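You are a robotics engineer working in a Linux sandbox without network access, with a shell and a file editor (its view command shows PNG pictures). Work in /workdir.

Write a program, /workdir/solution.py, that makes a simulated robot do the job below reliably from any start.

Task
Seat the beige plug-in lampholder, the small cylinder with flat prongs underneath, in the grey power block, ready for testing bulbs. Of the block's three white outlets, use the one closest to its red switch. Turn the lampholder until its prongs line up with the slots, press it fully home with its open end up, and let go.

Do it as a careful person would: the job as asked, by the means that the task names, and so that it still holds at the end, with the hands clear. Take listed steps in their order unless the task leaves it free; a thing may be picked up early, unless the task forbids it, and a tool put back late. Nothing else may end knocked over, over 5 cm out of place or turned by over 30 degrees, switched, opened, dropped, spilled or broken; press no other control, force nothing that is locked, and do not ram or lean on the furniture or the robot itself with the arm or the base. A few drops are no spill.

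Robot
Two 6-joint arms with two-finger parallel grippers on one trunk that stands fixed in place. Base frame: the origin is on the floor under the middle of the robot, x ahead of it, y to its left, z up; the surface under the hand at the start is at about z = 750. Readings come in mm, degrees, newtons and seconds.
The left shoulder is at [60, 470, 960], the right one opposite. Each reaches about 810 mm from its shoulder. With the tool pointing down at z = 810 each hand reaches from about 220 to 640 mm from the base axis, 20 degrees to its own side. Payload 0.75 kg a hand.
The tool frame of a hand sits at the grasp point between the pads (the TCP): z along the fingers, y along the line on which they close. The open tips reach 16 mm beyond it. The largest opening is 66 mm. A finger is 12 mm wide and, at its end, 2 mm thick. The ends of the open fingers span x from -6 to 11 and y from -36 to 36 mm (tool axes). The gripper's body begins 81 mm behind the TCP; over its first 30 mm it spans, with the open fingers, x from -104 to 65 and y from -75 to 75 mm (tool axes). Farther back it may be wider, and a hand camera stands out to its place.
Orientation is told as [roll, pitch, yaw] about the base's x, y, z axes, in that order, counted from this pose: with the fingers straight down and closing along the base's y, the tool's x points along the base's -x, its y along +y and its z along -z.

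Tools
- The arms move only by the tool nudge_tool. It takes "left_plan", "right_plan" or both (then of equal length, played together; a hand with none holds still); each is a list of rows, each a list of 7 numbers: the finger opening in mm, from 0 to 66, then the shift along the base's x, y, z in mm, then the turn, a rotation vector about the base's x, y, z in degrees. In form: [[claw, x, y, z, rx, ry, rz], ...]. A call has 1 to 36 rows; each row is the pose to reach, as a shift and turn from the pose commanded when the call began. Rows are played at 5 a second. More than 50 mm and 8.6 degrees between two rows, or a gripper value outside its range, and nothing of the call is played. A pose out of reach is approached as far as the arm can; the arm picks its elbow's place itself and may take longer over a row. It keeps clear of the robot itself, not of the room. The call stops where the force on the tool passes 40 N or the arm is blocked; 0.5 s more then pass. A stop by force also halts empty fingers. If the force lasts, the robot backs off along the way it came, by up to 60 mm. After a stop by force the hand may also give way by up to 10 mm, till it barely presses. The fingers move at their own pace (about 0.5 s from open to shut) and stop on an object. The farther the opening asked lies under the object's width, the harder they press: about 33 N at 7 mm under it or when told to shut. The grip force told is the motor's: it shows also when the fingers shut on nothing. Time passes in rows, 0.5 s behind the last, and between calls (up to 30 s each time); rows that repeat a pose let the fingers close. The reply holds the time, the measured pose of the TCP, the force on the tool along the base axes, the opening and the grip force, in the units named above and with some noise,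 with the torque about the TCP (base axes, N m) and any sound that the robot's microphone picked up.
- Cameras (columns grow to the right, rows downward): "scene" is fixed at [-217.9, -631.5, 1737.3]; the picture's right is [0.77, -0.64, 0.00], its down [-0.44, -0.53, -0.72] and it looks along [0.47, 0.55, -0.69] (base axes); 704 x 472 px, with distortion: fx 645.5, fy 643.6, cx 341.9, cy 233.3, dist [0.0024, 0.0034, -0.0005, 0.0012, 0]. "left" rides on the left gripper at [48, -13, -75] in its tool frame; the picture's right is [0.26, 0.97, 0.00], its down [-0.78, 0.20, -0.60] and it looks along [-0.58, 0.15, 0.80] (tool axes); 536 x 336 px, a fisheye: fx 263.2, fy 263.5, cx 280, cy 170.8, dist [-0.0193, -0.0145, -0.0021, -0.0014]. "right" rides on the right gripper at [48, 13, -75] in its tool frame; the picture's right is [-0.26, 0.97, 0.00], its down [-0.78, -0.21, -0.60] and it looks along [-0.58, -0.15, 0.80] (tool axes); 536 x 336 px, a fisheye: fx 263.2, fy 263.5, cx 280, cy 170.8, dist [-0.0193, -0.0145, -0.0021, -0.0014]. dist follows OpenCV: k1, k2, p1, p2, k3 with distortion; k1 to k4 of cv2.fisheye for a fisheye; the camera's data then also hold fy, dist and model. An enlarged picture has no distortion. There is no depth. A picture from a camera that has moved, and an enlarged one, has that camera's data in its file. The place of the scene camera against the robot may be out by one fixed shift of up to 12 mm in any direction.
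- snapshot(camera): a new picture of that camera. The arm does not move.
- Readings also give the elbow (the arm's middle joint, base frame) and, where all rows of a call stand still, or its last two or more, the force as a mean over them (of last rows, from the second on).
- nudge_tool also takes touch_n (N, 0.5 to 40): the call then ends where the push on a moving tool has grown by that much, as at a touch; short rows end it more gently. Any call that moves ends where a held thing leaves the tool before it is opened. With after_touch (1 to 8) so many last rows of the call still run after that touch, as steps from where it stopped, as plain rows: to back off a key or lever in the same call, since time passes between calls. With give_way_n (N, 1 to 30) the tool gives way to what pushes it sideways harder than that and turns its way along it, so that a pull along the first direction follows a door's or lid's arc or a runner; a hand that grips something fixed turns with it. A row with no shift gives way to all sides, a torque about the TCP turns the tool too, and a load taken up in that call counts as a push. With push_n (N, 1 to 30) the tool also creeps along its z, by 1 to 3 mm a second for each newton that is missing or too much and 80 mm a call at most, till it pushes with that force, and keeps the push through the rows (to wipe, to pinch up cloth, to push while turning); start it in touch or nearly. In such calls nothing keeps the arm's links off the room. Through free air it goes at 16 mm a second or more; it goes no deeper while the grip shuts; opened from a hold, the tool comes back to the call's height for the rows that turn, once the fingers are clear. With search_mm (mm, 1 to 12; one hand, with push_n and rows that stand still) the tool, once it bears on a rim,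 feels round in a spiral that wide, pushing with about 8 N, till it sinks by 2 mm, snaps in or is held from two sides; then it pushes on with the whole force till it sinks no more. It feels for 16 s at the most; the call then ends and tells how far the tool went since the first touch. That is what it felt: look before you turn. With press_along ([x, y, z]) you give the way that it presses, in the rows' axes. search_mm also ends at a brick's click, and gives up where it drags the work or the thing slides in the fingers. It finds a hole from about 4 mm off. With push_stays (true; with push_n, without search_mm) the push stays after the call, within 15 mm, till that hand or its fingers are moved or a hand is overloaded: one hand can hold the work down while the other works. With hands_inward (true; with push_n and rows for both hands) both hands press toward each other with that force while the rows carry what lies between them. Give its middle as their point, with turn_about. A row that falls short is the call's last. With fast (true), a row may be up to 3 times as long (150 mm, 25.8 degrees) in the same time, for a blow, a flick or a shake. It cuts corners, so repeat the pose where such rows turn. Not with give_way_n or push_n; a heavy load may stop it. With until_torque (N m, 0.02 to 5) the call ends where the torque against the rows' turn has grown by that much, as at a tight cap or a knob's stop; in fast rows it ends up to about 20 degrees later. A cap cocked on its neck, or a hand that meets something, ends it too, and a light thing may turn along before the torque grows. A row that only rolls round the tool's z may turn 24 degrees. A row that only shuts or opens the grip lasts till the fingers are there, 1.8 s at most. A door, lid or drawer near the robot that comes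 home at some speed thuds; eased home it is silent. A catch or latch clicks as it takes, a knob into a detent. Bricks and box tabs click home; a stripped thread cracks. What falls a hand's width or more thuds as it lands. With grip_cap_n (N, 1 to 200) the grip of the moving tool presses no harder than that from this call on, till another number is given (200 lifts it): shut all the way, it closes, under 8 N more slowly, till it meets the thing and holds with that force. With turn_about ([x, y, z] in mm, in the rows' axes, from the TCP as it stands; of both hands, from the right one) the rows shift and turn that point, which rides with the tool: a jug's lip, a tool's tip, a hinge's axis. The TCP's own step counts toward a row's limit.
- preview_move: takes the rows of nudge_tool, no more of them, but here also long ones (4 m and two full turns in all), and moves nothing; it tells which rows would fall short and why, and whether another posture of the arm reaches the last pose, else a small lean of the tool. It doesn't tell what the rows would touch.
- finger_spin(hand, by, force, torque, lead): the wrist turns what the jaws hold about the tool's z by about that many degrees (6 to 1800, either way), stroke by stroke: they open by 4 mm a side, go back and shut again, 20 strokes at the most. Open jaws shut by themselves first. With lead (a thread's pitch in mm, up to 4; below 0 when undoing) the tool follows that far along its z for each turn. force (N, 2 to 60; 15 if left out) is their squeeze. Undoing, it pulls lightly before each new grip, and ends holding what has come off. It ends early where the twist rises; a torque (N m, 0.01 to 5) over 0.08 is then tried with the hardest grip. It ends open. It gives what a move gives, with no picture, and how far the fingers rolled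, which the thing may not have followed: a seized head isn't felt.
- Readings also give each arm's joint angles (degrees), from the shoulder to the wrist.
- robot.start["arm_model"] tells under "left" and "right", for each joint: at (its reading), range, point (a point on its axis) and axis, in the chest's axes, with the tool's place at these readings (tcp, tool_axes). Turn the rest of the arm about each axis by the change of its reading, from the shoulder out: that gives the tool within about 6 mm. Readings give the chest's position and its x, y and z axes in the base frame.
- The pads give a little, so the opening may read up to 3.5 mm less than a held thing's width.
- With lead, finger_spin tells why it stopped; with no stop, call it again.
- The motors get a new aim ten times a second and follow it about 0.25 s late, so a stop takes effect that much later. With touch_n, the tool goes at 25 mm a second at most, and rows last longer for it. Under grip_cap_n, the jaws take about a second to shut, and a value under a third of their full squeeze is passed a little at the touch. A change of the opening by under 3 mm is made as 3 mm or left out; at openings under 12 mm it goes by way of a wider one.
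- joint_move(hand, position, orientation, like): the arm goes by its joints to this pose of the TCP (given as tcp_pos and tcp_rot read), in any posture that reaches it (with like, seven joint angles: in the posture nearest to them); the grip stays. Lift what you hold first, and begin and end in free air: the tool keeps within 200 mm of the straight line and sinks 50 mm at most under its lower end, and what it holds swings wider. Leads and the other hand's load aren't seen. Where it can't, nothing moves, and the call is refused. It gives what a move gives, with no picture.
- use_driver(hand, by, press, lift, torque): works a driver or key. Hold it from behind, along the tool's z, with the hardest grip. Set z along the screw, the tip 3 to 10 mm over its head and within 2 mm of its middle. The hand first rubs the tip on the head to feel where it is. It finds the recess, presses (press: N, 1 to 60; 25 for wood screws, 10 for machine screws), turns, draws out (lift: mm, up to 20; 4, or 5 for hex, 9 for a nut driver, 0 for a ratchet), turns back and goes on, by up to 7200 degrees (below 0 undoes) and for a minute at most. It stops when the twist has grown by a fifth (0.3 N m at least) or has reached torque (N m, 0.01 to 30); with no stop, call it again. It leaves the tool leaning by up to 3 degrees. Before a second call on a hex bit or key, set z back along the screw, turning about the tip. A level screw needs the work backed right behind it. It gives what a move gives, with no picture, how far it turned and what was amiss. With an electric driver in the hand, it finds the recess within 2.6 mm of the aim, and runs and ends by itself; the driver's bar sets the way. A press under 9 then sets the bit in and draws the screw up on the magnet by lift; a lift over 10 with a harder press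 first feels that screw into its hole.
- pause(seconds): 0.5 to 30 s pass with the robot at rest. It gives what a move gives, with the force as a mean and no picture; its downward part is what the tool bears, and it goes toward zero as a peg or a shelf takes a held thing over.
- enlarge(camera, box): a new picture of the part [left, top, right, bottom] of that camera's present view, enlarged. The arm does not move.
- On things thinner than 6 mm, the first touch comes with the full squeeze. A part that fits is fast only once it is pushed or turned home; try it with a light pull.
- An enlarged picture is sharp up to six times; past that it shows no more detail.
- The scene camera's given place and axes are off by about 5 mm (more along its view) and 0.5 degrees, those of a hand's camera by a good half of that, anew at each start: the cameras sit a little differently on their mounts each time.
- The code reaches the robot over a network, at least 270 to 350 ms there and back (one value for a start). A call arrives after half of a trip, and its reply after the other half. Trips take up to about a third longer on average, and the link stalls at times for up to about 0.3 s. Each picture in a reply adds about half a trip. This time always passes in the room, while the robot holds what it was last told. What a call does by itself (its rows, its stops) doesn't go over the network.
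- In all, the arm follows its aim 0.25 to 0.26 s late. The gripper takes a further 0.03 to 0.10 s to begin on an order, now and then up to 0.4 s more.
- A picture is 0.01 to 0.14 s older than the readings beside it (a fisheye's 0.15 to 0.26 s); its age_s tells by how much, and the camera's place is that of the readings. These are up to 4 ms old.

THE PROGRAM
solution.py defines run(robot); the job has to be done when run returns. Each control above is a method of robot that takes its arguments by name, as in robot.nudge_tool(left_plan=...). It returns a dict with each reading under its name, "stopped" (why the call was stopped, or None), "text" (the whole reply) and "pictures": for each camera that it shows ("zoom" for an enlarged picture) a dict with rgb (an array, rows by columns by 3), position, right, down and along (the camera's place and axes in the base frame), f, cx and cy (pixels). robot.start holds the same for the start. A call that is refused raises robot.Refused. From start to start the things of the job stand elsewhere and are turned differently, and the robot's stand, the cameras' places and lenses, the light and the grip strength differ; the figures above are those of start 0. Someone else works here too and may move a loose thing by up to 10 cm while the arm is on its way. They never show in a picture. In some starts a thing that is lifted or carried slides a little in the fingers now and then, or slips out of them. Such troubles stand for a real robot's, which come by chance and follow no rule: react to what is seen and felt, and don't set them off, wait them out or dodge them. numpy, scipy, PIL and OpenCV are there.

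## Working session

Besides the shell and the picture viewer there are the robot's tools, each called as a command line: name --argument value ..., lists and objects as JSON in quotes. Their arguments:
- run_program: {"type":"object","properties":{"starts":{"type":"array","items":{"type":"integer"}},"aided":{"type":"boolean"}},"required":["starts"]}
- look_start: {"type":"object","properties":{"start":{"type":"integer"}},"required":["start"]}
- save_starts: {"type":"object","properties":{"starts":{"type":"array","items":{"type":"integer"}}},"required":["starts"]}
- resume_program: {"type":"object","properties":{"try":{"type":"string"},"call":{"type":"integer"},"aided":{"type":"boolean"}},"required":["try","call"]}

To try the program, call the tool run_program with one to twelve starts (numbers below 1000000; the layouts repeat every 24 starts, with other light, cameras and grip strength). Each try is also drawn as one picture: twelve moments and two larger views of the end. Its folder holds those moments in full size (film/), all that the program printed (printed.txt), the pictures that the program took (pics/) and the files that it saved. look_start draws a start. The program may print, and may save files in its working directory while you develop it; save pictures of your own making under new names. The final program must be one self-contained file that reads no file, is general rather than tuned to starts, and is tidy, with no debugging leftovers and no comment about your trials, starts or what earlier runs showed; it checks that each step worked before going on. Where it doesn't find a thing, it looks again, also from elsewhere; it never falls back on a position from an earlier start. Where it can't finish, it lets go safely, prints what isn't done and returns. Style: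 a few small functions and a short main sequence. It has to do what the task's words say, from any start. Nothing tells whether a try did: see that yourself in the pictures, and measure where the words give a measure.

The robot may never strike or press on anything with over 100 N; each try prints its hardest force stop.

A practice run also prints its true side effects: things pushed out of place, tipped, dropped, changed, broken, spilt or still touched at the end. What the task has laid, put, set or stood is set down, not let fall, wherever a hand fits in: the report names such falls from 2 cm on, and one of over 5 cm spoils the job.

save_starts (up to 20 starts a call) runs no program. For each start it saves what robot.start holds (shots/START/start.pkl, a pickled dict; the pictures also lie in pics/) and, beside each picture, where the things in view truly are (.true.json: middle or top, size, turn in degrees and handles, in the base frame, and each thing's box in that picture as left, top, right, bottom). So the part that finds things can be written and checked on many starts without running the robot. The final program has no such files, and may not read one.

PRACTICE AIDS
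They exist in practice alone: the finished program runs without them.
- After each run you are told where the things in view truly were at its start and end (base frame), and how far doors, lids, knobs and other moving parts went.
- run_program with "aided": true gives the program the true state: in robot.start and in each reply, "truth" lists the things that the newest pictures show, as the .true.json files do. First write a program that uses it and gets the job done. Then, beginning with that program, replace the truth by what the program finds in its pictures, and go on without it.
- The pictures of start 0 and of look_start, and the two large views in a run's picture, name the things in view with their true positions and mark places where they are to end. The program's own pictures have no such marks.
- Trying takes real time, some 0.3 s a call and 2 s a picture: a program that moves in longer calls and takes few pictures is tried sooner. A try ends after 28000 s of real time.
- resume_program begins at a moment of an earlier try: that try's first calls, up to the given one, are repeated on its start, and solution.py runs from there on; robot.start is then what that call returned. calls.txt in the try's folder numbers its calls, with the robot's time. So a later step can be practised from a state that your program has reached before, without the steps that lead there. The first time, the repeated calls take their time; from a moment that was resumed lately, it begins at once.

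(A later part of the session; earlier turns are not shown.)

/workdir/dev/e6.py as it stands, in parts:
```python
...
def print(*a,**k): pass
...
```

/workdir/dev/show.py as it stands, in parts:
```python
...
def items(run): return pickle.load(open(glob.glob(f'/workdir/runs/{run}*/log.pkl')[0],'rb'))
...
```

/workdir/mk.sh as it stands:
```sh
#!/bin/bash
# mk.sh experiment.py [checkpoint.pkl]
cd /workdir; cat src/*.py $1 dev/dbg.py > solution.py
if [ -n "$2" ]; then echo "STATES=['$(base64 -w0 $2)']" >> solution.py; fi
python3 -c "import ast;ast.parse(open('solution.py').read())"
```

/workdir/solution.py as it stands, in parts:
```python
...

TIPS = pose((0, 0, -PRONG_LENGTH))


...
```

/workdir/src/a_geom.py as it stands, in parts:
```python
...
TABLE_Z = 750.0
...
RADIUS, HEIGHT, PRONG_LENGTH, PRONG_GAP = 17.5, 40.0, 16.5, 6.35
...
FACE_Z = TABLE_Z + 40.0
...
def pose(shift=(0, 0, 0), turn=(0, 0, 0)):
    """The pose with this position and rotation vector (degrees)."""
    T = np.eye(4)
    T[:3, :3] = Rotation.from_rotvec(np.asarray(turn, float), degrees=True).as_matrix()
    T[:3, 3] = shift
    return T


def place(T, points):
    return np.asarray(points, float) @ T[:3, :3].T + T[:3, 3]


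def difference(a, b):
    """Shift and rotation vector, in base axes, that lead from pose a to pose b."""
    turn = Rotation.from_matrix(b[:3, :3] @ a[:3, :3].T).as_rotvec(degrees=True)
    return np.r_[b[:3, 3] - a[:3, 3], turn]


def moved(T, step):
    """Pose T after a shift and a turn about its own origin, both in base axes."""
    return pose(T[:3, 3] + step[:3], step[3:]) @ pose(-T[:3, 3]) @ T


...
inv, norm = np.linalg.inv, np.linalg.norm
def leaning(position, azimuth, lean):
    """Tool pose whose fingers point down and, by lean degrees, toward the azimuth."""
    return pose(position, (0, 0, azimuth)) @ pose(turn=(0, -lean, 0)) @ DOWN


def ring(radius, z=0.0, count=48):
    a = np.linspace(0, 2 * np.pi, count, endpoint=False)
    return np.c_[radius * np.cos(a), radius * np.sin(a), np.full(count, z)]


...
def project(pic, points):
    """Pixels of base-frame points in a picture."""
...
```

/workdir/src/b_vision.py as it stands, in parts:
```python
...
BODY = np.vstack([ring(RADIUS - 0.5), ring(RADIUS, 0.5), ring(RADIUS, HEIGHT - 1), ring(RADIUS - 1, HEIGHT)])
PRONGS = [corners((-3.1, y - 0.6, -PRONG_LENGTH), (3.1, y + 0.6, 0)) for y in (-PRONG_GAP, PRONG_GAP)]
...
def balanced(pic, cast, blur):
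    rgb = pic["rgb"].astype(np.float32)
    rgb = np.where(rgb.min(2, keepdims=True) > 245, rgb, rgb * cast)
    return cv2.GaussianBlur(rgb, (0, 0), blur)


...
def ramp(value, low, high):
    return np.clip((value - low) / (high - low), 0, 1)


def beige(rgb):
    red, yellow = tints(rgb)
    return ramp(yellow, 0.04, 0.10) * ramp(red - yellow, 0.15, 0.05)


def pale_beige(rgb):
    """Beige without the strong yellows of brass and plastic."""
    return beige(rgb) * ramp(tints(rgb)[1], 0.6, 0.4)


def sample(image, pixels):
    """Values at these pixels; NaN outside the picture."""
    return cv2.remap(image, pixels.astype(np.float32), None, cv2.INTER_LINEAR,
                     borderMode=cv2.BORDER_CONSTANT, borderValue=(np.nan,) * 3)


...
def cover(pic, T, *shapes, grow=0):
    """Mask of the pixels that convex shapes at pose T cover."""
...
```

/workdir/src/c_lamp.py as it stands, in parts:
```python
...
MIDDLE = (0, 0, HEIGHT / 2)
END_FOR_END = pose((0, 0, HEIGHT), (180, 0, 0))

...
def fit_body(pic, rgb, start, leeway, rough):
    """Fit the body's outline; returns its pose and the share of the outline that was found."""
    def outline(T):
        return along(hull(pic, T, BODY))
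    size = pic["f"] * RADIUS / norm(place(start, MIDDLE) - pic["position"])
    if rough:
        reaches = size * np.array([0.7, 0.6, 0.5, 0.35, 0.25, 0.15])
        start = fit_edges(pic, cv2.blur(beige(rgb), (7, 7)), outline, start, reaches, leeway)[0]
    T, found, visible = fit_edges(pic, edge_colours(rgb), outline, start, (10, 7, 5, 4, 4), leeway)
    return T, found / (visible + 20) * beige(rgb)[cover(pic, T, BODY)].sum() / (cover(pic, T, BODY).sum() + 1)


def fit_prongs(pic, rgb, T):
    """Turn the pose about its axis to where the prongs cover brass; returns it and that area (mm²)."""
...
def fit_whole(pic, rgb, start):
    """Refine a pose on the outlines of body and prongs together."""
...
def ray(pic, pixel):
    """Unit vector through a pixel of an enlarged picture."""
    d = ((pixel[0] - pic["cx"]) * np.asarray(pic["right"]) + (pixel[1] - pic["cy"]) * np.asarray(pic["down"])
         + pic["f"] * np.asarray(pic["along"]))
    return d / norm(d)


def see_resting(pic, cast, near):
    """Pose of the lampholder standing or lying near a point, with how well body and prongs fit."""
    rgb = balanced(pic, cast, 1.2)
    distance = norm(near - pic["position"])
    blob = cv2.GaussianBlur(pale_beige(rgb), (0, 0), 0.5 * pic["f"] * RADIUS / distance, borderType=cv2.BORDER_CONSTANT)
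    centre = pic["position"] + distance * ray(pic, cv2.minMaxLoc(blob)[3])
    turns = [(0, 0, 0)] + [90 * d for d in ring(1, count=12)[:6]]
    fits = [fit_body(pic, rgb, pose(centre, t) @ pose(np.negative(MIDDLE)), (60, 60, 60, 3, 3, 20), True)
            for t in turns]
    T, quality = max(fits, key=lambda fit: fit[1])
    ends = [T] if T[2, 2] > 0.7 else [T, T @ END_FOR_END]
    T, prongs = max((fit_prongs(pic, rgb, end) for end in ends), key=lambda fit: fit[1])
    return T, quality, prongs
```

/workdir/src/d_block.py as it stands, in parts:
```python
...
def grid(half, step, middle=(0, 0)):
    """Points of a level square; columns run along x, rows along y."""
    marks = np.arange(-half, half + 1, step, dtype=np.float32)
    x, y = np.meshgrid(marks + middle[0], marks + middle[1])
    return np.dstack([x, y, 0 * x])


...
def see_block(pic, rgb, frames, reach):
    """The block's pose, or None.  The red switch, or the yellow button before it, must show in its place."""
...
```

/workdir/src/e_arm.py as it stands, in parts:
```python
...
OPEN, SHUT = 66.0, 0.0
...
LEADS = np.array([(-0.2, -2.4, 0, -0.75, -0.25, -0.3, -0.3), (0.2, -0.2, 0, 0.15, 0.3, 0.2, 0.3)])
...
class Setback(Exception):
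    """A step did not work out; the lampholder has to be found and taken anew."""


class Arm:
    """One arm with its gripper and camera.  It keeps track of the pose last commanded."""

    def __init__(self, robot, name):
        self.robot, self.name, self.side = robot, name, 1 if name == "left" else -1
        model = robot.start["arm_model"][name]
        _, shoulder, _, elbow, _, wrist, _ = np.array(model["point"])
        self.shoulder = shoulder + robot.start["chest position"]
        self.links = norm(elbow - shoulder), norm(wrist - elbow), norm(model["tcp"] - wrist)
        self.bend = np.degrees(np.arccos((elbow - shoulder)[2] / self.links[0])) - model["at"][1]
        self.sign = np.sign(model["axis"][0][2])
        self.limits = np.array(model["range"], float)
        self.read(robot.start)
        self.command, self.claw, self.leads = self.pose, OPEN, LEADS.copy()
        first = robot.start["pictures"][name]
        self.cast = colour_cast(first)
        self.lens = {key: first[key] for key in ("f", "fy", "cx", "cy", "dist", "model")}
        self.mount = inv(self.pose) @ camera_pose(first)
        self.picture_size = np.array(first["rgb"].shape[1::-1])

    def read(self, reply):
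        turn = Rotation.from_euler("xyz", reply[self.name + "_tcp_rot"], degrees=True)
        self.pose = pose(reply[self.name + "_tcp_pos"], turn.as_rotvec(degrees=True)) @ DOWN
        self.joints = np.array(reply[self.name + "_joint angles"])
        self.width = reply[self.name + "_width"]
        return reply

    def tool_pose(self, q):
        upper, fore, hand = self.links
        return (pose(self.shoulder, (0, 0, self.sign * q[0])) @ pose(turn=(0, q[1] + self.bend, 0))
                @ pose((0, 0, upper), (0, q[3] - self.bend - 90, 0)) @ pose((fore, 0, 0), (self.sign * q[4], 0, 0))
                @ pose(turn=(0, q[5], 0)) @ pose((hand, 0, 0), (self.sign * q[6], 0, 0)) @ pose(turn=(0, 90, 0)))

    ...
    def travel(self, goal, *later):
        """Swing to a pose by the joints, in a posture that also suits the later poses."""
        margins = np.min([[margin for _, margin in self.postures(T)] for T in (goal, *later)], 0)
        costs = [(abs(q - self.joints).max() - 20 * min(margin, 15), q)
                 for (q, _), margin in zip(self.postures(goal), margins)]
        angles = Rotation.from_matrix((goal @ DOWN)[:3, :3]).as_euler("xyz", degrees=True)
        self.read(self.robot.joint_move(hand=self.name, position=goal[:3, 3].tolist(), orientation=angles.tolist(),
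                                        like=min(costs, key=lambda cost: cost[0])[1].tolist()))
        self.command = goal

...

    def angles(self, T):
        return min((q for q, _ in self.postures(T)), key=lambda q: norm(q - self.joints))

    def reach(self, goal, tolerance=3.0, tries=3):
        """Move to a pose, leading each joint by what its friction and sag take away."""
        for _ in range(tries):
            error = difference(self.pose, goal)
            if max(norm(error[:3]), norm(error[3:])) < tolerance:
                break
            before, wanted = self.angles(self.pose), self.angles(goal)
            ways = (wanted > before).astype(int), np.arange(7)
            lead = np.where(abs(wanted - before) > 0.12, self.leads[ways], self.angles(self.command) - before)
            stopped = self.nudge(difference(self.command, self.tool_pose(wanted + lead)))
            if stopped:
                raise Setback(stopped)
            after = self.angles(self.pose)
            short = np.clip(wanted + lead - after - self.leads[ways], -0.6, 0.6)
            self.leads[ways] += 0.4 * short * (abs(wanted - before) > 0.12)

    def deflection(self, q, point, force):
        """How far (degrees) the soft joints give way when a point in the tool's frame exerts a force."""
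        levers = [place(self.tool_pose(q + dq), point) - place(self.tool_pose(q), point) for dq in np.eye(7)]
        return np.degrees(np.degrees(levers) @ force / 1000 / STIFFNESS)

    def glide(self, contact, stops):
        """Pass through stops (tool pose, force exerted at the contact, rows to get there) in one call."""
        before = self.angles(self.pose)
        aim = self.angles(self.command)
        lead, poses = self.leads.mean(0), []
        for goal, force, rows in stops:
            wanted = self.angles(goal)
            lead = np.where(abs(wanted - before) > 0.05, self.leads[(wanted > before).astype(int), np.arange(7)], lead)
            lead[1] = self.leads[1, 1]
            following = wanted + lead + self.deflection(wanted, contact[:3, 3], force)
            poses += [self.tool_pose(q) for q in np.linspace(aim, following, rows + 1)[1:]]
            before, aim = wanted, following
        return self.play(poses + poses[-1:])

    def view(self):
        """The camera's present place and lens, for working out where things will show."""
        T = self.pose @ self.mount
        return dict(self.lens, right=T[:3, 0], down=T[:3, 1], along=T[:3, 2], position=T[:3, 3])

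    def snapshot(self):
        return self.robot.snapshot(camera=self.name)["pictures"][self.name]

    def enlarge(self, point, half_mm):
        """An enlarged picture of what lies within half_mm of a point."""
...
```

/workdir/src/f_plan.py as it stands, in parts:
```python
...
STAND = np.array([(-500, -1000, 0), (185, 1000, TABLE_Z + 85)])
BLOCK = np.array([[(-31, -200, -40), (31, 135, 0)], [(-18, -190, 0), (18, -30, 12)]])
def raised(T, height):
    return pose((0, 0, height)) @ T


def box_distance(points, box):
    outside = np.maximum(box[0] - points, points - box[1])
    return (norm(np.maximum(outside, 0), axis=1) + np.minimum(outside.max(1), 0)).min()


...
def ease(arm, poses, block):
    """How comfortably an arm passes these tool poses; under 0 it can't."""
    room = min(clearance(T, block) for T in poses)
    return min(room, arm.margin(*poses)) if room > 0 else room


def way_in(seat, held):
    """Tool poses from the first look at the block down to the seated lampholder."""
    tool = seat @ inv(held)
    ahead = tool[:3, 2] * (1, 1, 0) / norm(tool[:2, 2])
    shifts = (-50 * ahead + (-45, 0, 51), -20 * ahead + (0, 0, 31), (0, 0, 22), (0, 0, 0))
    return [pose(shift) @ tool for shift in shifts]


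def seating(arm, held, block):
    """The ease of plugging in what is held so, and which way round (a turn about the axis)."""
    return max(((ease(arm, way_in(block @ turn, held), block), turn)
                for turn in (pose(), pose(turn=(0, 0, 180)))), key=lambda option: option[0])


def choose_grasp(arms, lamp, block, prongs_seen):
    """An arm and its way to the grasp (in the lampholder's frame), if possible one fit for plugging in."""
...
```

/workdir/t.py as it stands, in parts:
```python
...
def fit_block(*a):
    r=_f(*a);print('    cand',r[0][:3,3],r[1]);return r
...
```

View /workdir/m.png

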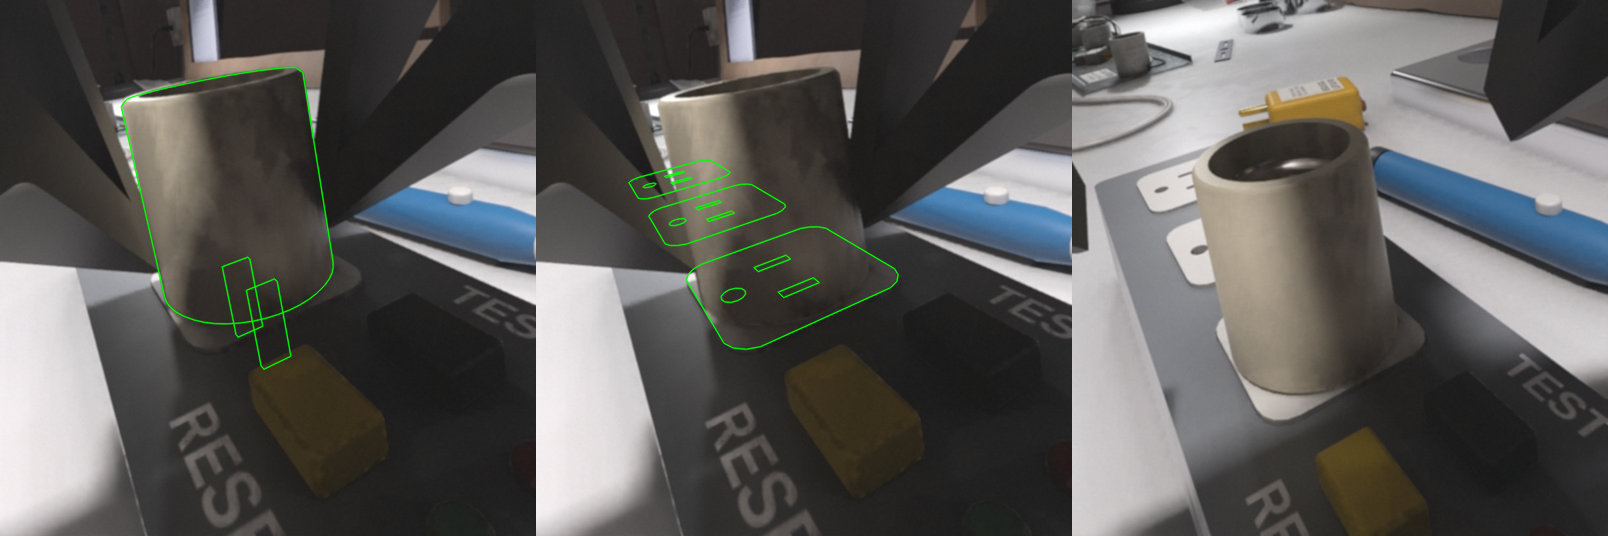

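```bash
cd /workdir; cp -r src src_v1; python3 - <<'E'
s=open('src/e_arm.py').read()
s=s.replace('''    """A step did not work out; the lampholder has to be found and taken anew."""''','''    """A step did not work out and has to be begun anew."""''')
s=s.replace('''It keeps track of the pose last commanded."""''','''It keeps track of the pose last commanded,
    and of the lampholder's pose in the hand (held)."""''')
s=s.replace("self.command, self.claw, self.leads = self.pose, OPEN, LEADS.copy()","self.command, self.claw, self.held, self.leads = self.pose, OPEN, None, LEADS.copy()")
s=s.replace('''        self.width = reply[self.name + "_width"]
        return reply
''','''        self.width, self.heard = reply[self.name + "_width"], str(reply.get("heard"))
        return reply.get("stopped")
''')
old=s[s.index('        self.read(self.robot.joint_move'):s.index('    def angles(')]
new='''        stopped = self.read(self.robot.joint_move(
            hand=self.name, position=goal[:3, 3].tolist(), orientation=angles.tolist(),
            like=min(costs, key=lambda cost: cost[0])[1].tolist()))
        self.command = goal
        if stopped:
            raise Setback(stopped)

    def play(self, poses, **options):
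        """Command these tool poses, one a row.  Only a touch that was asked for may stop it."""
        rows = [[self.claw, *difference(self.command, T).tolist()] for T in poses]
        stopped = self.read(self.robot.nudge_tool(**{self.name + "_plan": rows}, **options))
        self.command = poses[-1]
        if stopped and "touch_n" not in options:
            raise Setback(stopped)
        return stopped

    def nudge(self, step=np.zeros(6), row_mm=15, rest=1, **options):
        """Shift and turn the commanded pose along a straight line."""
        count = int(np.clip(np.ceil(max(norm(step[:3]) / row_mm, norm(step[3:]) / 5)), 1, 36 - rest))
        return self.play([moved(self.command, step * min(k / count, 1)) for k in range(1, count + rest + 1)], **options)

    def grip(self, claw, held=None):
        self.claw, self.held = claw, held
        self.nudge(rest=3)

'''
s=s.replace(old,new)
s=s.replace('''            stopped = self.nudge(difference(self.command, self.tool_pose(wanted + lead)))
            if stopped:
                raise Setback(stopped)
''','''            self.nudge(difference(self.command, self.tool_pose(wanted + lead)))
''')
old=s[s.index('    def glide('):s.index('    def view(')]
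new='''    def glide(self, stops):
        """Pass through stops (tool pose, force that the prongs exert, rows to get there) in one call."""
        before, aim = self.angles(self.pose), self.angles(self.command)
        lead, poses = self.leads.mean(0), []
        for goal, force, rows in stops:
            wanted = self.angles(goal)
            lead = np.where(abs(wanted - before) > 0.05, self.leads[(wanted > before).astype(int), np.arange(7)], lead)
            lead[1] = self.leads[1, 1]      # the shoulder always bears down
            following = wanted + lead + self.deflection(wanted, (self.held @ TIPS)[:3, 3], force)
            poses += [self.tool_pose(q) for q in np.linspace(aim, following, rows + 1)[1:]]
            before, aim = wanted, following
        self.play(poses + poses[-1:])

'''
s=s.replace(old,new)
open('src/e_arm.py','w').write(s)

s=open('src/c_lamp.py').read()
s=s.replace('''END_FOR_END = pose((0, 0, HEIGHT), (180, 0, 0))''','''TIPS = pose((0, 0, -PRONG_LENGTH))
END_FOR_END = pose((0, 0, HEIGHT), (180, 0, 0))''')
s=s.replace('''    return T, found / (visible + 20) * beige(rgb)[cover(pic, T, BODY)].sum() / (cover(pic, T, BODY).sum() + 1)
''','''    inside = rgb[cover(pic, T, BODY)]
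    suits = np.maximum(beige(inside), ramp(inside.max(1), 235, 250))    # beige, or too bright to tell
    return T, found / (visible + 20) * suits.sum() / (len(suits) + 1)
''')
old=s[s.index('def see_resting'):]
new='''def see_resting(pic, cast, near, reach):
    """Pose of the lampholder standing or lying within reach (mm) of a point, and how well body and prongs fit."""
    rgb = balanced(pic, cast, 1.2)
    distance = norm(near - pic["position"])
    possible = cover(pic, pose(near), np.vstack([ring(reach, -35), ring(reach, 35)]))
    blob = cv2.GaussianBlur(pale_beige(rgb) * possible, (0, 0), 0.5 * pic["f"] * RADIUS / distance,
                            borderType=cv2.BORDER_CONSTANT)
    centre = pic["position"] + distance * ray(pic, cv2.minMaxLoc(blob)[3])
    turns = [(0, 0, 0)] + [90 * d for d in ring(1, count=12)[:6]]
    fits = [fit_body(pic, rgb, pose(centre, t) @ pose(np.negative(MIDDLE)), (60, 60, 60, 3, 3, 20), True)
            for t in turns]
    T, quality = max(((T, quality * (abs(T[2, 3] - near[2]) < 65)) for T, quality in fits), key=lambda fit: fit[1])
    ends = [T] if T[2, 2] > 0.7 else [T, T @ END_FOR_END]
    T, prongs = max((fit_prongs(pic, rgb, end) for end in ends), key=lambda fit: fit[1])
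    return T, quality, prongs
'''
s=s.replace(old,new)
open('src/c_lamp.py','w').write(s)
E
cat > src/g_task.py <<'E'


# ---------------------------------------------------------------- looking around

SAFE_Z = TABLE_Z + 165
WORK_AREA = grid(300, 2, (420, 0)) + (0, 0, TABLE_Z + 25)
# Which arm looks from where: TCP x and y, azimuth and lean of the fingers.
LOOKOUTS = ((1, 330, -80, 15, -15), (0, 330, 110, -15, -15), (1, 280, -170, 30, -25), (0, 280, 190, -30, -25),
            (1, 400, -180, 40, -5), (0, 400, 180, -40, -5))


def back_off(arm):
    """Bring the hand up into free air; an empty one first draws back along its fingers."""
    if arm.pose[2, 3] < SAFE_Z - 20:
        if arm.held is None:
            arm.nudge(np.r_[-30 * arm.pose[:3, 2] + (0, 0, 25), 0, 0, 0])
        arm.nudge(np.r_[0, 0, max(SAFE_Z - arm.pose[2, 3], 0), 0, 0, 0], row_mm=25)


def park(arm):
    home = leaning((350, 330 * arm.side, 1030), -20 * arm.side, 0)
    if norm(difference(arm.pose, home)) > 25:
        back_off(arm)
        arm.travel(home)


def swing(arms, arm, goal, *later):
    """Bring one hand through free air to above a pose, with the other one out of its way."""
    back_off(arm)
    park(arms[arm is arms[0]])
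    arm.travel(raised(goal, max(SAFE_Z - goal[2, 3], 0)), goal, *later)


def lookouts(arms):
    """Yield an arm and its picture from one high viewpoint after another."""
    for index, x, y, azimuth, lean in LOOKOUTS:
        swing(arms, arms[index], leaning((x, y, 1010), azimuth, lean))
        yield arms[index], arms[index].snapshot()


def level(T, height):
    """A pose as it must truly be if it rests on something level: axis upright or flat."""
    axis = T[:3, 2] * ((0, 0, 1) if T[2, 2] > 0.7 else (1, 1, 0))
    turn = Rotation.align_vectors([axis], [T[:3, 2]])[0].as_rotvec(degrees=True)
    return moved(T, np.r_[0, 0, height - T[2, 3], turn])


def resting(lamp, block):
    """The lampholder's pose as it must truly be on the table or on the block."""
    over_block = box_distance(place(inv(block) @ lamp, [MIDDLE]) * (1, 1, 0), BLOCK[0]) <= 0
    return level(lamp, (FACE_Z if over_block else TABLE_Z) + (PRONG_LENGTH if lamp[2, 2] > 0.7 else RADIUS))


def find_block(arms):
    frames = [pose((480, 0, FACE_Z), (0, 0, turn)) for turn in range(0, 360, 6)]
    for arm, pic in lookouts(arms):
        block = see_block(pic, balanced(pic, arm.cast, 0.8), frames, 200)
        if block is not None:
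            return level(block, FACE_Z)
    raise Setback("the power block is nowhere to be seen")


def beige_spots(pic, cast):
    """Places over the table that show a lampholder's worth of beige, the likeliest first."""
    score = cv2.blur(np.nan_to_num(sample(pale_beige(balanced(pic, cast, 1)), project(pic, WORK_AREA))), (15, 15))
    for _ in range(2):
        _, best, _, (column, row) = cv2.minMaxLoc(score)
        if best > 0.4:
            yield WORK_AREA[row, column]
        cv2.circle(score, (column, row), 30, 0, -1)


def find_lampholder(arms):
    """The lampholder's pose, and whether its prongs showed."""
    for arm, pic in lookouts(arms):
        for spot in beige_spots(pic, arm.cast):
            lamp, quality, prongs = see_resting(arm.enlarge(spot, 55), arm.cast, spot, 55)
            if quality > 0.5:
                return lamp, lamp[2, 2] < 0.7 and prongs > 10
    raise Setback("the lampholder is nowhere to be seen")


# ---------------------------------------------------------------- taking the lampholder

def look_again(arm, lamp, reach):
    """The lampholder as it shows now within reach (mm) of its last pose."""
    middle = place(lamp, MIDDLE)
    seen, quality, _ = see_resting(arm.enlarge(middle, reach), arm.cast, middle, reach)
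    if quality < 0.4:
        raise Setback("the lampholder is no longer where it was")
    return seen


def spin_between(a, b):
    """Turn (degrees, within +-90) about the axis of pose a that brings its prongs to those of pose b."""
    x, y, _ = a[:3, :3].T @ b[:3, 0]
    return (np.degrees(np.arctan2(y, x)) + 90) % 180 - 90


def close_in(arm, lamp, way):
    """Follow a way toward the lampholder, looking at each stop.

    Returns the last sight of it, and that pose without any turn about its axis (None if it has moved)."""
    for tool in way:
        arm.reach(lamp @ tool)
        far = norm(tool[:2, 3]) > 70
        seen = look_again(arm, look_again(arm, lamp, 110) if far else lamp, 50)
        if seen[:3, 2] @ lamp[:3, 2] < 0.85 or not far and norm(seen[:3, 3] - lamp[:3, 3]) > 20:
            return seen, None
        turn = Rotation.align_vectors([seen[:3, 2]], [lamp[:3, 2]])[0].as_rotvec(degrees=True)
        lamp = moved(lamp, np.r_[seen[:3, 3] - lamp[:3, 3], turn])
    return seen, lamp


def see_held(arm, prongs=True):
    """Measure anew how the lampholder sits in the hand; returns the picture."""
    start = arm.pose @ arm.held
    pic = arm.enlarge(start[:3, 3], 45)
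    rgb = balanced(pic, arm.cast, 1.2)
    lamp, quality = max((fit_body(pic, rgb, start, (8, 8, 8, 10, 10, 10), rough) for rough in (False, True)),
                        key=lambda fit: fit[1])
    if quality < 0.3 or arm.width < 25:
        raise Setback("the lampholder does not show in the hand")
    if prongs:
        lamp = lamp @ pose(turn=(0, 0, spin_between(lamp, fit_prongs(pic, rgb, lamp)[0])))
        lamp = fit_whole(pic, rgb, lamp)
    arm.held = inv(arm.pose) @ lamp
    return pic


def take(arms, block):
    """Find and lift the lampholder; returns the arm that has it."""
    seen, prongs_seen = find_lampholder(arms)
    for _ in range(5):
        lamp = resting(seen, block)
        arm, way = choose_grasp(arms, lamp, block, prongs_seen)
        swing(arms, arm, *(lamp @ tool for tool in way))
        seen, lamp = close_in(arm, lamp, way[:2])
        if lamp is not None and prongs_seen and abs(spin_between(lamp, seen)) < 15:
            seen, lamp = close_in(arm, lamp, way[2:])
            if lamp is not None:
                arm.reach(lamp @ way[-1], 2)
                arm.grip(SHUT, inv(arm.pose) @ seen)
                arm.nudge(np.r_[0, 0, 70.0, 0, 0, 0])
                see_held(arm)
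                return arm
        prongs_seen = True
    raise Setback("the lampholder keeps eluding the hand")


def lay_down(arms, arm, block):
    """Lay the lampholder on the table before the block, prongs ahead, where a good grasp is easy."""
    spot = (STAND[1, 0] + block[0, 3]) / 2 - 15, 0, TABLE_Z + RADIUS
    options = [pose(spot, (0, 0, azimuth)) @ pose(turn=(0, -90, 0)) @ pose(np.negative(MIDDLE), (0, 0, roll))
               @ inv(arm.held) for azimuth in (0, 20, -20, 40, -40) for roll in range(0, 360, 10)]
    tool = max(options, key=lambda T: min(ease(arm, [raised(T, 60), T], block), 12) - 10 * abs(T[2, 1]))
    swing(arms, arm, raised(tool, 45), tool)
    arm.reach(raised(tool, 45))
    if not arm.nudge(np.r_[0, 0, -100.0, 0, 0, 0], row_mm=4, touch_n=4):
        raise Setback("the table was not felt")
    arm.grip(OPEN)
    back_off(arm)


# ---------------------------------------------------------------- plugging in

def around(arm, pic, lamp):
    """A picture with the lampholder blanked out."""
    rgb = balanced(pic, arm.cast, 0.8)
    rgb[cover(pic, lamp, BODY, *PRONGS, grow=4)] = np.nan
    return rgb


def refit_block(arm, pic, lamp, block):
    return fit_block(pic, around(arm, pic, lamp), block, (5, 5, 5, 1, 1, 1), (4, 3, 2, 1))[0]


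def see_both(arm, block):
    """Measure the held lampholder and the block in one close picture; returns the block's pose."""
    pic = see_held(arm)
    return refit_block(arm, pic, arm.pose @ arm.held, block)


def carry_to_outlet(arms, arm, block):
    """Make sure of the outlet from the posture for plugging in; returns the block as seen from there."""
    way = way_in(block, arm.held)
    swing(arms, arm, *way)
    for view in (way[0], raised(way[0], 30)):
        arm.reach(view)
        see_held(arm)
        pic = arm.snapshot()
        tilts = itertools.product(range(-6, 7, 3), range(-6, 7, 3), (-6, 0, 6))
        frames = [pose(pic["position"], tilt) @ pose(np.negative(pic["position"])) @ block for tilt in tilts]
        seen = see_block(pic, around(arm, pic, arm.pose @ arm.held), frames, 50)
        if seen is not None:
            arm.reach(way_in(seen, arm.held)[1])
            return see_both(arm, seen)
    raise Setback("the outlet is not where it was expected")


def tips_at(arm, block, position, tilt=0):
    """The tool pose that puts the prongs' tips at a position over the outlet, tilted along the slots."""
    return block @ pose(position, (0, tilt, 0)) @ inv(arm.held @ TIPS)


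def depth(arm, block):
    """How far (mm) the prongs are in their slots."""
    x, y, z = (inv(block) @ arm.pose @ arm.held @ TIPS)[:3, 3]
    return -z if np.hypot(x, y) < 3.5 else 0


def slide_in(arm, block):
    """Slide the tilted prongs lightly across the slots, where their low corners catch, then along, where they drop in."""
    outward = np.r_[np.sign((block[:3, 3] - arm.shoulder) @ block[:3, :2]), 1]
    tilt = 6 * outward[0]
    for start, touch in ((-2, 0.8), (-3, 1.0), (-2, 1.3), (-1, 1.0), (-3, 1.6), (-2, 0.6)):
        for y, z in ((-8, 11), (-5, 4)):
            arm.reach(tips_at(arm, block, outward * (start, y, z), tilt), 1, 1)
            block = see_both(arm, block)
        stops = (((start, -3, 0), (0, 0, -1), 4), ((start, 3, 0), (0, 0.5, -1), 10),
                 ((3, 0, 0), (0.7, 0.25, -1), 10), ((0, 0, -3), (0, 0, -2.5), 4))
        arm.glide([(tips_at(arm, block, outward * position, tilt), block[:3, :3] @ (outward * force) * touch, rows)
                   for position, force, rows in stops])
        block = see_both(arm, block)
        if depth(arm, block) > 1.5:
            return block
        arm.reach(raised(arm.pose, 15))
    raise Setback("the prongs do not find the slots")


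def press_home(arm, block):
    """Set the lampholder upright and push ever harder, once more after it has got home."""
    home = False
    for push, ahead in ((3, 1), (12, 7), (18, 14), (22, 14), (25, 14), (28, 14), (30, 14)):
        goal = tips_at(arm, block, (0, 0, -min(depth(arm, block) + ahead, PRONG_LENGTH)))
        arm.glide([(goal, -push * block[:3, 2], 6)])
        if home:
            return
        see_held(arm, prongs=False)
        home = "snap" in arm.heard or depth(arm, block) > PRONG_LENGTH - 1
    if not home:
        raise Setback("the lampholder does not go home")


def let_go(arm):
    """Ease the push, open the fingers a little and draw them back."""
    arm.glide([(arm.pose, np.zeros(3), 6)])
    arm.grip(2 * RADIUS + 12)
    arm.reach(moved(arm.pose, np.r_[-35 * arm.pose[:3, 2] + (0, 0, 12), 0, 0, 0]), tries=1)
    arm.grip(OPEN)


def sits_flush(arm, block):
    """Whether the lampholder shows upright in the outlet, with no gap under it."""
    pic = arm.enlarge(place(block, MIDDLE), 50)
    lamp, quality = fit_body(pic, balanced(pic, arm.cast, 1.2), block, (5, 5, 5, 3, 3, 3), False)
    to_block = inv(refit_block(arm, pic, lamp, block))
    foot, eye = place(to_block, [lamp[:3, 3], pic["position"]])
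    sight = foot - eye      # distance along the line of sight is the least certain: take it from the outlet
    gap = foot[2] - sight[2] * (foot[:2] @ sight[:2]) / (sight[:2] @ sight[:2])
    return quality > 0.3 and gap < 1.5 and (to_block @ lamp)[2, 2] > 0.99


def plug_in(arms, arm, block):
    """Returns whether the lampholder was seen to sit in the outlet after the hand had left it."""
    block = slide_in(arm, carry_to_outlet(arms, arm, block))
    for attempt in range(2):
        press_home(arm, block)
        grasp, held = arm.pose, arm.held
        let_go(arm)
        if sits_flush(arm, block):
            return True
        if attempt == 0:
            arm.reach(grasp, 2)
            arm.grip(SHUT, held)
    return False


# ---------------------------------------------------------------- the job

def holder(arms):
    """The arm that still has the lampholder, if any; a hand that has lost it is opened."""
    for arm in arms:
        if arm.held is not None and arm.width < 25:
            arm.grip(OPEN)
    return next((arm for arm in arms if arm.held is not None), None)


def run(robot):
    arms = [Arm(robot, "left"), Arm(robot, "right")]
    block, outcome = None, "no grasp of it suited the outlet"
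    for attempt in range(9):
        try:
            block = find_block(arms) if block is None else block
            arm = holder(arms) or take(arms, block)
            room, turn = seating(arm, arm.held, block)
            arm.held = arm.held @ turn
            if room <= 0 or attempt % 3 == 2:
                lay_down(arms, arm, block)
                continue
            flush = plug_in(arms, arm, block)
            back_off(arm)
            print("The lampholder is plugged in." if flush else "Not done: the lampholder may not be fully home.")
            return
        except (Setback, robot.Refused) as trouble:
            outcome = str(trouble)
            print("Trying again:", outcome)
    print("Not done: the lampholder is not plugged in;", outcome)
E
cat > dev/dbg.py <<'E'


# ---- development only
import pickle, traceback
np.set_printoptions(suppress=True, precision=1, linewidth=200)
CALLS=[0];LOG=[];TRUTH={};VERB=open('verbose.txt','w')
def say(*a): print(*a,file=VERB,flush=True)
class Proxy:
    def __init__(s,r): s._r=r;s.start=r.start;s.Refused=r.Refused
    def __getattr__(s,n):
        f=getattr(s._r,n)
        def g(**k):
            CALLS[0]+=1
            o=f(**k)
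            for t in o.get('truth') or []: TRUTH[t['name']]=t
            if 'time' in o:
                h=k.get('hand') or ('left' if 'left_plan' in k else 'right')
                last=k.get(h+'_plan',[None])[-1]
                say('   ',CALLS[0],n[:5],h[0],o['time'],'step',None if last is None else np.round(last,1),{a:b for a,b in k.items() if 'plan' not in a and a not in('hand','like','orientation','position')} or '','->',o[h+'_tcp_pos'],o[h+'_tcp_rot'],'F',o[h+'_contact_force'],'w',o[h+'_width'],o['stopped'] or '','HEARD '+o['heard'] if o.get('heard') else '')
                LOG.append(('move',h,n,k,{a:b for a,b in o.items() if a not in('pictures',)}))
            elif n=='snapshot': LOG.append(('snapshot',o['pictures'][k['camera']],lamp_truth()))
            return o
        return g
def lamp_truth():
    t=TRUTH.get('plug-in lampholder');return t and (t['centre'],t['yaw'],t['tilt'])
def short(x):
    if isinstance(x,np.ndarray) and x.shape==(4,4): return f"[{x[:3,3]} z{np.round(x[:3,2]*100)} yaw{np.degrees(np.arctan2(x[1,1],x[0,1])):.0f}]"
    if isinstance(x,(tuple,list)): return ' '.join(short(y) for y in x)
    if isinstance(x,Arm): return x.name
    if isinstance(x,dict): return 'pic'
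    if isinstance(x,(float,np.floating)): return f'{x:.2f}'
    return str(x)
def trace(name,keep=False):
    f=globals()[name]
    def g(*a,**k):
        before=a[0].held if name=='see_held' else None
        try: r=f(*a,**k)
        except Setback as e: say(name,'SETBACK',e);raise
        shown={'choose_grasp':lambda:(r[0],a[1]@r[1][-1],a[3],'take',ease(r[0],[a[1]@T for T in r[1]],a[2]),'seat',_seating(r[0],inv(r[1][-1]),a[2])[0]),'see_held':lambda:(r,a[0].held)}.get(name,lambda:r)()
        say(name,short(shown),*(('truth',lamp_truth()) if keep else ()))
        if keep: LOG.append((name,[x for x in a if isinstance(x,(dict,tuple,int)) or isinstance(x,np.ndarray) and x.size<20]+([before,a[0].cast] if name=='see_held' else []),shown,lamp_truth()))
        return r
    globals()[name]=g
_seating=seating
for n in ['see_resting','see_held','fit_block']: trace(n,True)
for n in ['find_block','find_lampholder','choose_grasp','take','lay_down','sits_flush','plug_in','carry_to_outlet','slide_in','press_home']: trace(n)
_see_both=see_both;_depth=depth;_fit_body=fit_body
def see_both(arm,block):
    block=_see_both(arm,block);r=inv(block)@arm.pose@arm.held@TIPS
    say('REL tips',r[:3,3],'rot',difference(pose(),r)[3:],'lag',np.delete(arm.angles(arm.command)-arm.angles(arm.pose),2),lamp_truth())
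    return block
def depth(arm,block):
    r=inv(block)@arm.pose@arm.held@TIPS;say('DEPTH',r[:3,3],'rot',difference(pose(),r)[3:],lamp_truth());return _depth(arm,block)
_run=run
def run(robot):
    try: _run(Proxy(robot))
    except Exception: print(traceback.format_exc()[-700:]);say(traceback.format_exc())
    finally: pickle.dump(LOG,open('log.pkl','wb'))
E
cat > v.sh <<'E'
#!/bin/bash
grep -v '^see_held\|^fit_block' /workdir/runs/$1*/verbose.txt | grep "${2:-.}" | uniq | cut -c1-220 | sed 's/   */ /g'
E
./mk.sh /dev/null
```

```text
(no output)
```

run_program --starts '[1,2,4]' --aided true

```text
start 1: the program ran to its end; ended at 325 s after 239 calls; force stops 0; side effects: socket adapter is still touched; picture: runs/022_start1/film.png
truly, at the start (base frame, mm): plug-in lampholder middle [225.0, -52.0, 778.0], turned 27.0 degrees; right bench outlet middle [490.0, -45.0, 781.0], turned -90.0 degrees; dimmer knob middle [490.0, -213.0, 797.0], turned to 135.0 degrees (shut -135.0, open 135.0); power block switch middle [490.0, -142.0, 794.0], turned to -12.0 degrees (shut -12.0, open 12.0); reset button middle [480.0, -84.0, 792.0], slid to -0.0 (shut 0.0, open 3.0); pliers middle [433.0, -249.0, 758.0], turned 88.0 degrees; test button middle [500.0, -84.0, 792.0], slid to -0.0 (shut 0.0, open 3.0); insulating tape middle [500.0, -322.0, 759.0], turned -90.0 degrees; cross screwdriver middle [595.0, -225.0, 765.0], turned -84.0 degrees; battery cap middle [575.0, 73.0, 759.0], turned 99.0 degrees; voltage pen middle [585.0, 0.0, 759.0], turned 99.0 degrees; outlet tester middle [578.0, 159.0, 763.0], turned -107.0 degrees; chrome cover plate middle [700.0, -80.0, 760.0], turned -90.0 degrees; sponge middle [600.0, -520.0, 816.0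]
truly, at the end (base frame, mm): plug-in lampholder middle [324.0, -16.0, 900.0], turned 126.0 degrees; right bench outlet middle [490.0, -45.0, 781.0], turned -90.0 degrees; reset button middle [480.0, -84.0, 792.0], slid to -0.0 (shut 0.0, open 3.0); test button middle [500.0, -84.0, 792.0], slid to -0.0 (shut 0.0, open 3.0); power block switch middle [490.0, -142.0, 794.0], turned to -12.0 degrees (shut -12.0, open 12.0); dimmer knob middle [490.0, -213.0, 797.0], turned to 135.0 degrees (shut -135.0, open 135.0); pliers middle [433.0, -249.0, 758.0], turned 88.0 degrees; voltage pen middle [585.0, 0.0, 759.0], turned 99.0 degrees; battery cap middle [575.0, 73.0, 759.0], turned 99.0 degrees; fourth lampholder middle [529.0, 453.0, 767.0], turned to 0.0 degrees (shut -2.0, open 2.0); extension cord middle [442.0, 538.0, 754.0]; outlet tester middle [578.0, 159.0, 763.0], turned -107.0 degrees; cross screwdriver middle [595.0, -225.0, 765.0], turned -84.0 degrees; insulating tape middle [500.0, -322.0, 759.0], turned -90.0 degrees; neutral cord tail middle [431.0, 585.0, 753.0]; extension cord plug middle [506.0, 562.0, 760.0], turned -121.0 degrees
truly, parts that move: dimmer knob turns from -135 (shut) to 135 (open) degrees: 135 at the start, 135 to 135 on the way, 135 at the end; power block switch turns from -12 (shut) to 12 (open) degrees: -12 at the start, -12 to -12 on the way, -12 at the end; reset button slides from 0 (shut) to 3 (open) mm: -0 at the start, -0 to -0 on the way, -0 at the end; test button slides from 0 (shut) to 3 (open) mm: -0 at the start, -0 to -0 on the way, -0 at the end; fourth lampholder turns from -2 (shut) to 2 (open) degrees: 0 at the start, 0 to 0 on the way, 0 at the end; voltage pen button slides from 0 (shut) to 2 (open) mm: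 -0 at the start, -0 to -0 on the way, -0 at the end
Trying again: the lampholder is no longer where it was
Trying again: the lampholder is no longer where it was
Trying again: the lampholder is no longer where it was
Trying again: the lampholder is no longer where it was
Trying again: it found no way there; nothing moved
Trying again: it found no way there; nothing moved
Trying again: it found no way there; nothing moved
Trying again: it found no way there; nothing moved
Not done: the lampholder is not plugged in; it found no way there; nothing moved

start 2: the program ran to its end; ended at 252 s after 165 calls; force stops 6, the hardest at 44 N; side effects: none; picture: runs/022_start2/film.png
truly, at the start (base frame, mm): plug-in lampholder middle [229.0, 37.0, 778.0], turned 173.0 degrees; right bench outlet middle [540.0, -95.0, 781.0], turned -90.0 degrees; reset button middle [530.0, -134.0, 792.0], slid to -0.0 (shut 0.0, open 3.0); test button middle [550.0, -134.0, 792.0], slid to -0.0 (shut 0.0, open 3.0); battery cap middle [625.0, 23.0, 759.0], turned 99.0 degrees; outlet tester middle [628.0, 109.0, 763.0], turned -107.0 degrees; power block switch middle [540.0, -192.0, 794.0], turned to -12.0 degrees (shut -12.0, open 12.0); dimmer knob middle [540.0, -263.0, 797.0], turned to 135.0 degrees (shut -135.0, open 135.0); voltage pen middle [635.0, -50.0, 759.0], turned 99.0 degrees; pliers middle [483.0, -299.0, 758.0], turned 88.0 degrees; insulating tape middle [550.0, -372.0, 759.0], turned -90.0 degrees
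truly, at the end (base frame, mm): plug-in lampholder middle [536.0, -96.0, 807.0], turned 90.0 degrees; right bench outlet middle [540.0, -95.0, 781.0], turned -90.0 degrees; reset button middle [530.0, -134.0, 792.0], slid to -0.0 (shut 0.0, open 3.0); test button middle [550.0, -134.0, 792.0], slid to -0.0 (shut 0.0, open 3.0); power block switch middle [540.0, -192.0, 794.0], turned to -12.0 degrees (shut -12.0, open 12.0); voltage pen button middle [638.0, -64.0, 770.0], slid to -0.0 (shut 0.0, open 2.0); voltage pen middle [635.0, -50.0, 759.0], turned 99.0 degrees; battery cap middle [625.0, 23.0, 759.0], turned 99.0 degrees; dimmer knob middle [540.0, -263.0, 797.0], turned to 135.0 degrees (shut -135.0, open 135.0); outlet tester middle [628.0, 109.0, 763.0], turned -107.0 degrees; pliers middle [483.0, -299.0, 758.0], turned 88.0 degrees; cross screwdriver middle [645.0, -275.0, 765.0], turned -84.0 degrees; chrome cover plate middle [750.0, -130.0, 760.0], turned -90.0 degrees; extension cord middle [492.0, 488.0, 754.0]; insulating tape middle [550.0, -372.0, 759.0], turned -90.0 degrees; fourth lampholder middle [579.0, 403.0, 767.0], turned to 0.0 degrees (shut -2.0, open 2.0)
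truly, parts that move: reset button slides from 0 (shut) to 3 (open) mm: -0 at the start, -0 to -0 on the way, -0 at the end; test button slides from 0 (shut) to 3 (open) mm: -0 at the start, -0 to -0 on the way, -0 at the end; power block switch turns from -12 (shut) to 12 (open) degrees: -12 at the start, -12 to -12 on the way, -12 at the end; dimmer knob turns from -135 (shut) to 135 (open) degrees: 135 at the start, 135 to 135 on the way, 135 at the end; fourth lampholder turns from -2 (shut) to 2 (open) degrees: 0 at the start, 0 to 0 on the way, 0 at the end; voltage pen button slides from 0 (shut) to 2 (open) mm: -0 at the start, -0 to -0 on the way, -0 at the end
Trying again: stopped in row 7 (right hand): the force on the tool passed its limit at 40 N (the readings are from after the stop); the commanded pose is now the measured one
Trying again: stopped in row 4 (right hand): the force on the tool passed its limit at 40 N (the readings are from after the stop); the commanded pose is now the measured one
Trying again: stopped in row 4 (right hand): the force on the tool passed its limit at 44 N (the readings are from after the stop); the commanded pose is now the measured one
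Trying again: stopped in row 4 (right hand): the force on the tool passed its limit at 42 N (the readings are from after the stop); the commanded pose is now the measured one
Trying again: stopped in row 5 (right hand): the force on the tool passed its limit at 40 N (the readings are from after the stop); the commanded pose is now the measured one
Trying again: stopped in row 4 (right hand): the force on the tool passed its limit at 40 N (the readings are from after the stop); the commanded pose is now the measured one
Trying again: the lampholder keeps eluding the hand
Trying again: the lampholder keeps eluding the hand
Trying again: the lampholder is no longer where it was
Not done: the lampholder is not plugged in; the lampholder is no longer where it was

start 4: the program ran to its end; ended at 101 s after 81 calls; force stops 1, the hardest at 40 N; side effects: socket adapter is still touched; picture: runs/022_start4/film.png
truly, at the start (base frame, mm): plug-in lampholder middle [348.0, 67.0, 778.0], turned 150.0 degrees; right bench outlet middle [490.0, -45.0, 781.0], turned -90.0 degrees; reset button middle [480.0, -84.0, 792.0], slid to -0.0 (shut 0.0, open 3.0); power block switch middle [490.0, -142.0, 794.0], turned to -12.0 degrees (shut -12.0, open 12.0); test button middle [500.0, -84.0, 792.0], slid to -0.0 (shut 0.0, open 3.0); dimmer knob middle [490.0, -213.0, 797.0], turned to 135.0 degrees (shut -135.0, open 135.0); pliers middle [433.0, -249.0, 758.0], turned 88.0 degrees; battery cap middle [575.0, 73.0, 759.0], turned 99.0 degrees; outlet tester middle [578.0, 159.0, 763.0], turned -107.0 degrees; voltage pen middle [585.0, 0.0, 759.0], turned 99.0 degrees; insulating tape middle [500.0, -322.0, 759.0], turned -90.0 degrees; cross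 screwdriver middle [595.0, -225.0, 765.0], turned -84.0 degrees; fourth lampholder middle [529.0, 453.0, 767.0], turned to 0.0 degrees (shut -2.0, open 2.0)
truly, at the end (base frame, mm): plug-in lampholder middle [329.0, 158.0, 907.0], turned 102.0 degrees; right bench outlet middle [490.0, -45.0, 781.0], turned -90.0 degrees; pliers middle [433.0, -249.0, 758.0], turned 88.0 degrees; dimmer knob middle [490.0, -213.0, 797.0], turned to 135.0 degrees (shut -135.0, open 135.0); insulating tape middle [500.0, -322.0, 759.0], turned -90.0 degrees; outlet tester middle [578.0, 159.0, 763.0], turned -107.0 degrees; battery cap middle [575.0, 73.0, 759.0], turned 99.0 degrees; reset button middle [480.0, -84.0, 792.0], slid to -0.0 (shut 0.0, open 3.0); power block switch middle [490.0, -142.0, 794.0], turned to -12.0 degrees (shut -12.0, open 12.0); test button middle [500.0, -84.0, 792.0], slid to -0.0 (shut 0.0, open 3.0); voltage pen middle [585.0, 0.0, 759.0], turned 99.0 degrees; cross screwdriver middle [595.0, -225.0, 765.0], turned -84.0 degrees; sponge middle [600.0, -520.0, 816.0]; extension cord middle [442.0, 538.0, 754.0]
truly, parts that move: reset button slides from 0 (shut) to 3 (open) mm: -0 at the start, -0 to -0 on the way, -0 at the end; power block switch turns from -12 (shut) to 12 (open) degrees: -12 at the start, -12 to -12 on the way, -12 at the end; test button slides from 0 (shut) to 3 (open) mm: -0 at the start, -0 to -0 on the way, -0 at the end; dimmer knob turns from -135 (shut) to 135 (open) degrees: 135 at the start, 135 to 135 on the way, 135 at the end; fourth lampholder turns from -2 (shut) to 2 (open) degrees: 0 at the start, 0 to 0 on the way, 0 at the end
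Trying again: the lampholder is no longer where it was
Trying again: stopped in row 3 (left hand): the force on the tool passed its limit at 40 N (the readings are from after the stop); the commanded pose is now the measured one
Trying again: it found no way there; nothing moved
Trying again: it found no way there; nothing moved
Trying again: it found no way there; nothing moved
Trying again: it found no way there; nothing moved
Trying again: it found no way there; nothing moved
Trying again: it found no way there; nothing moved
Trying again: it found no way there; nothing moved
Not done: the lampholder is not plugged in; it found no way there; nothing moved
```

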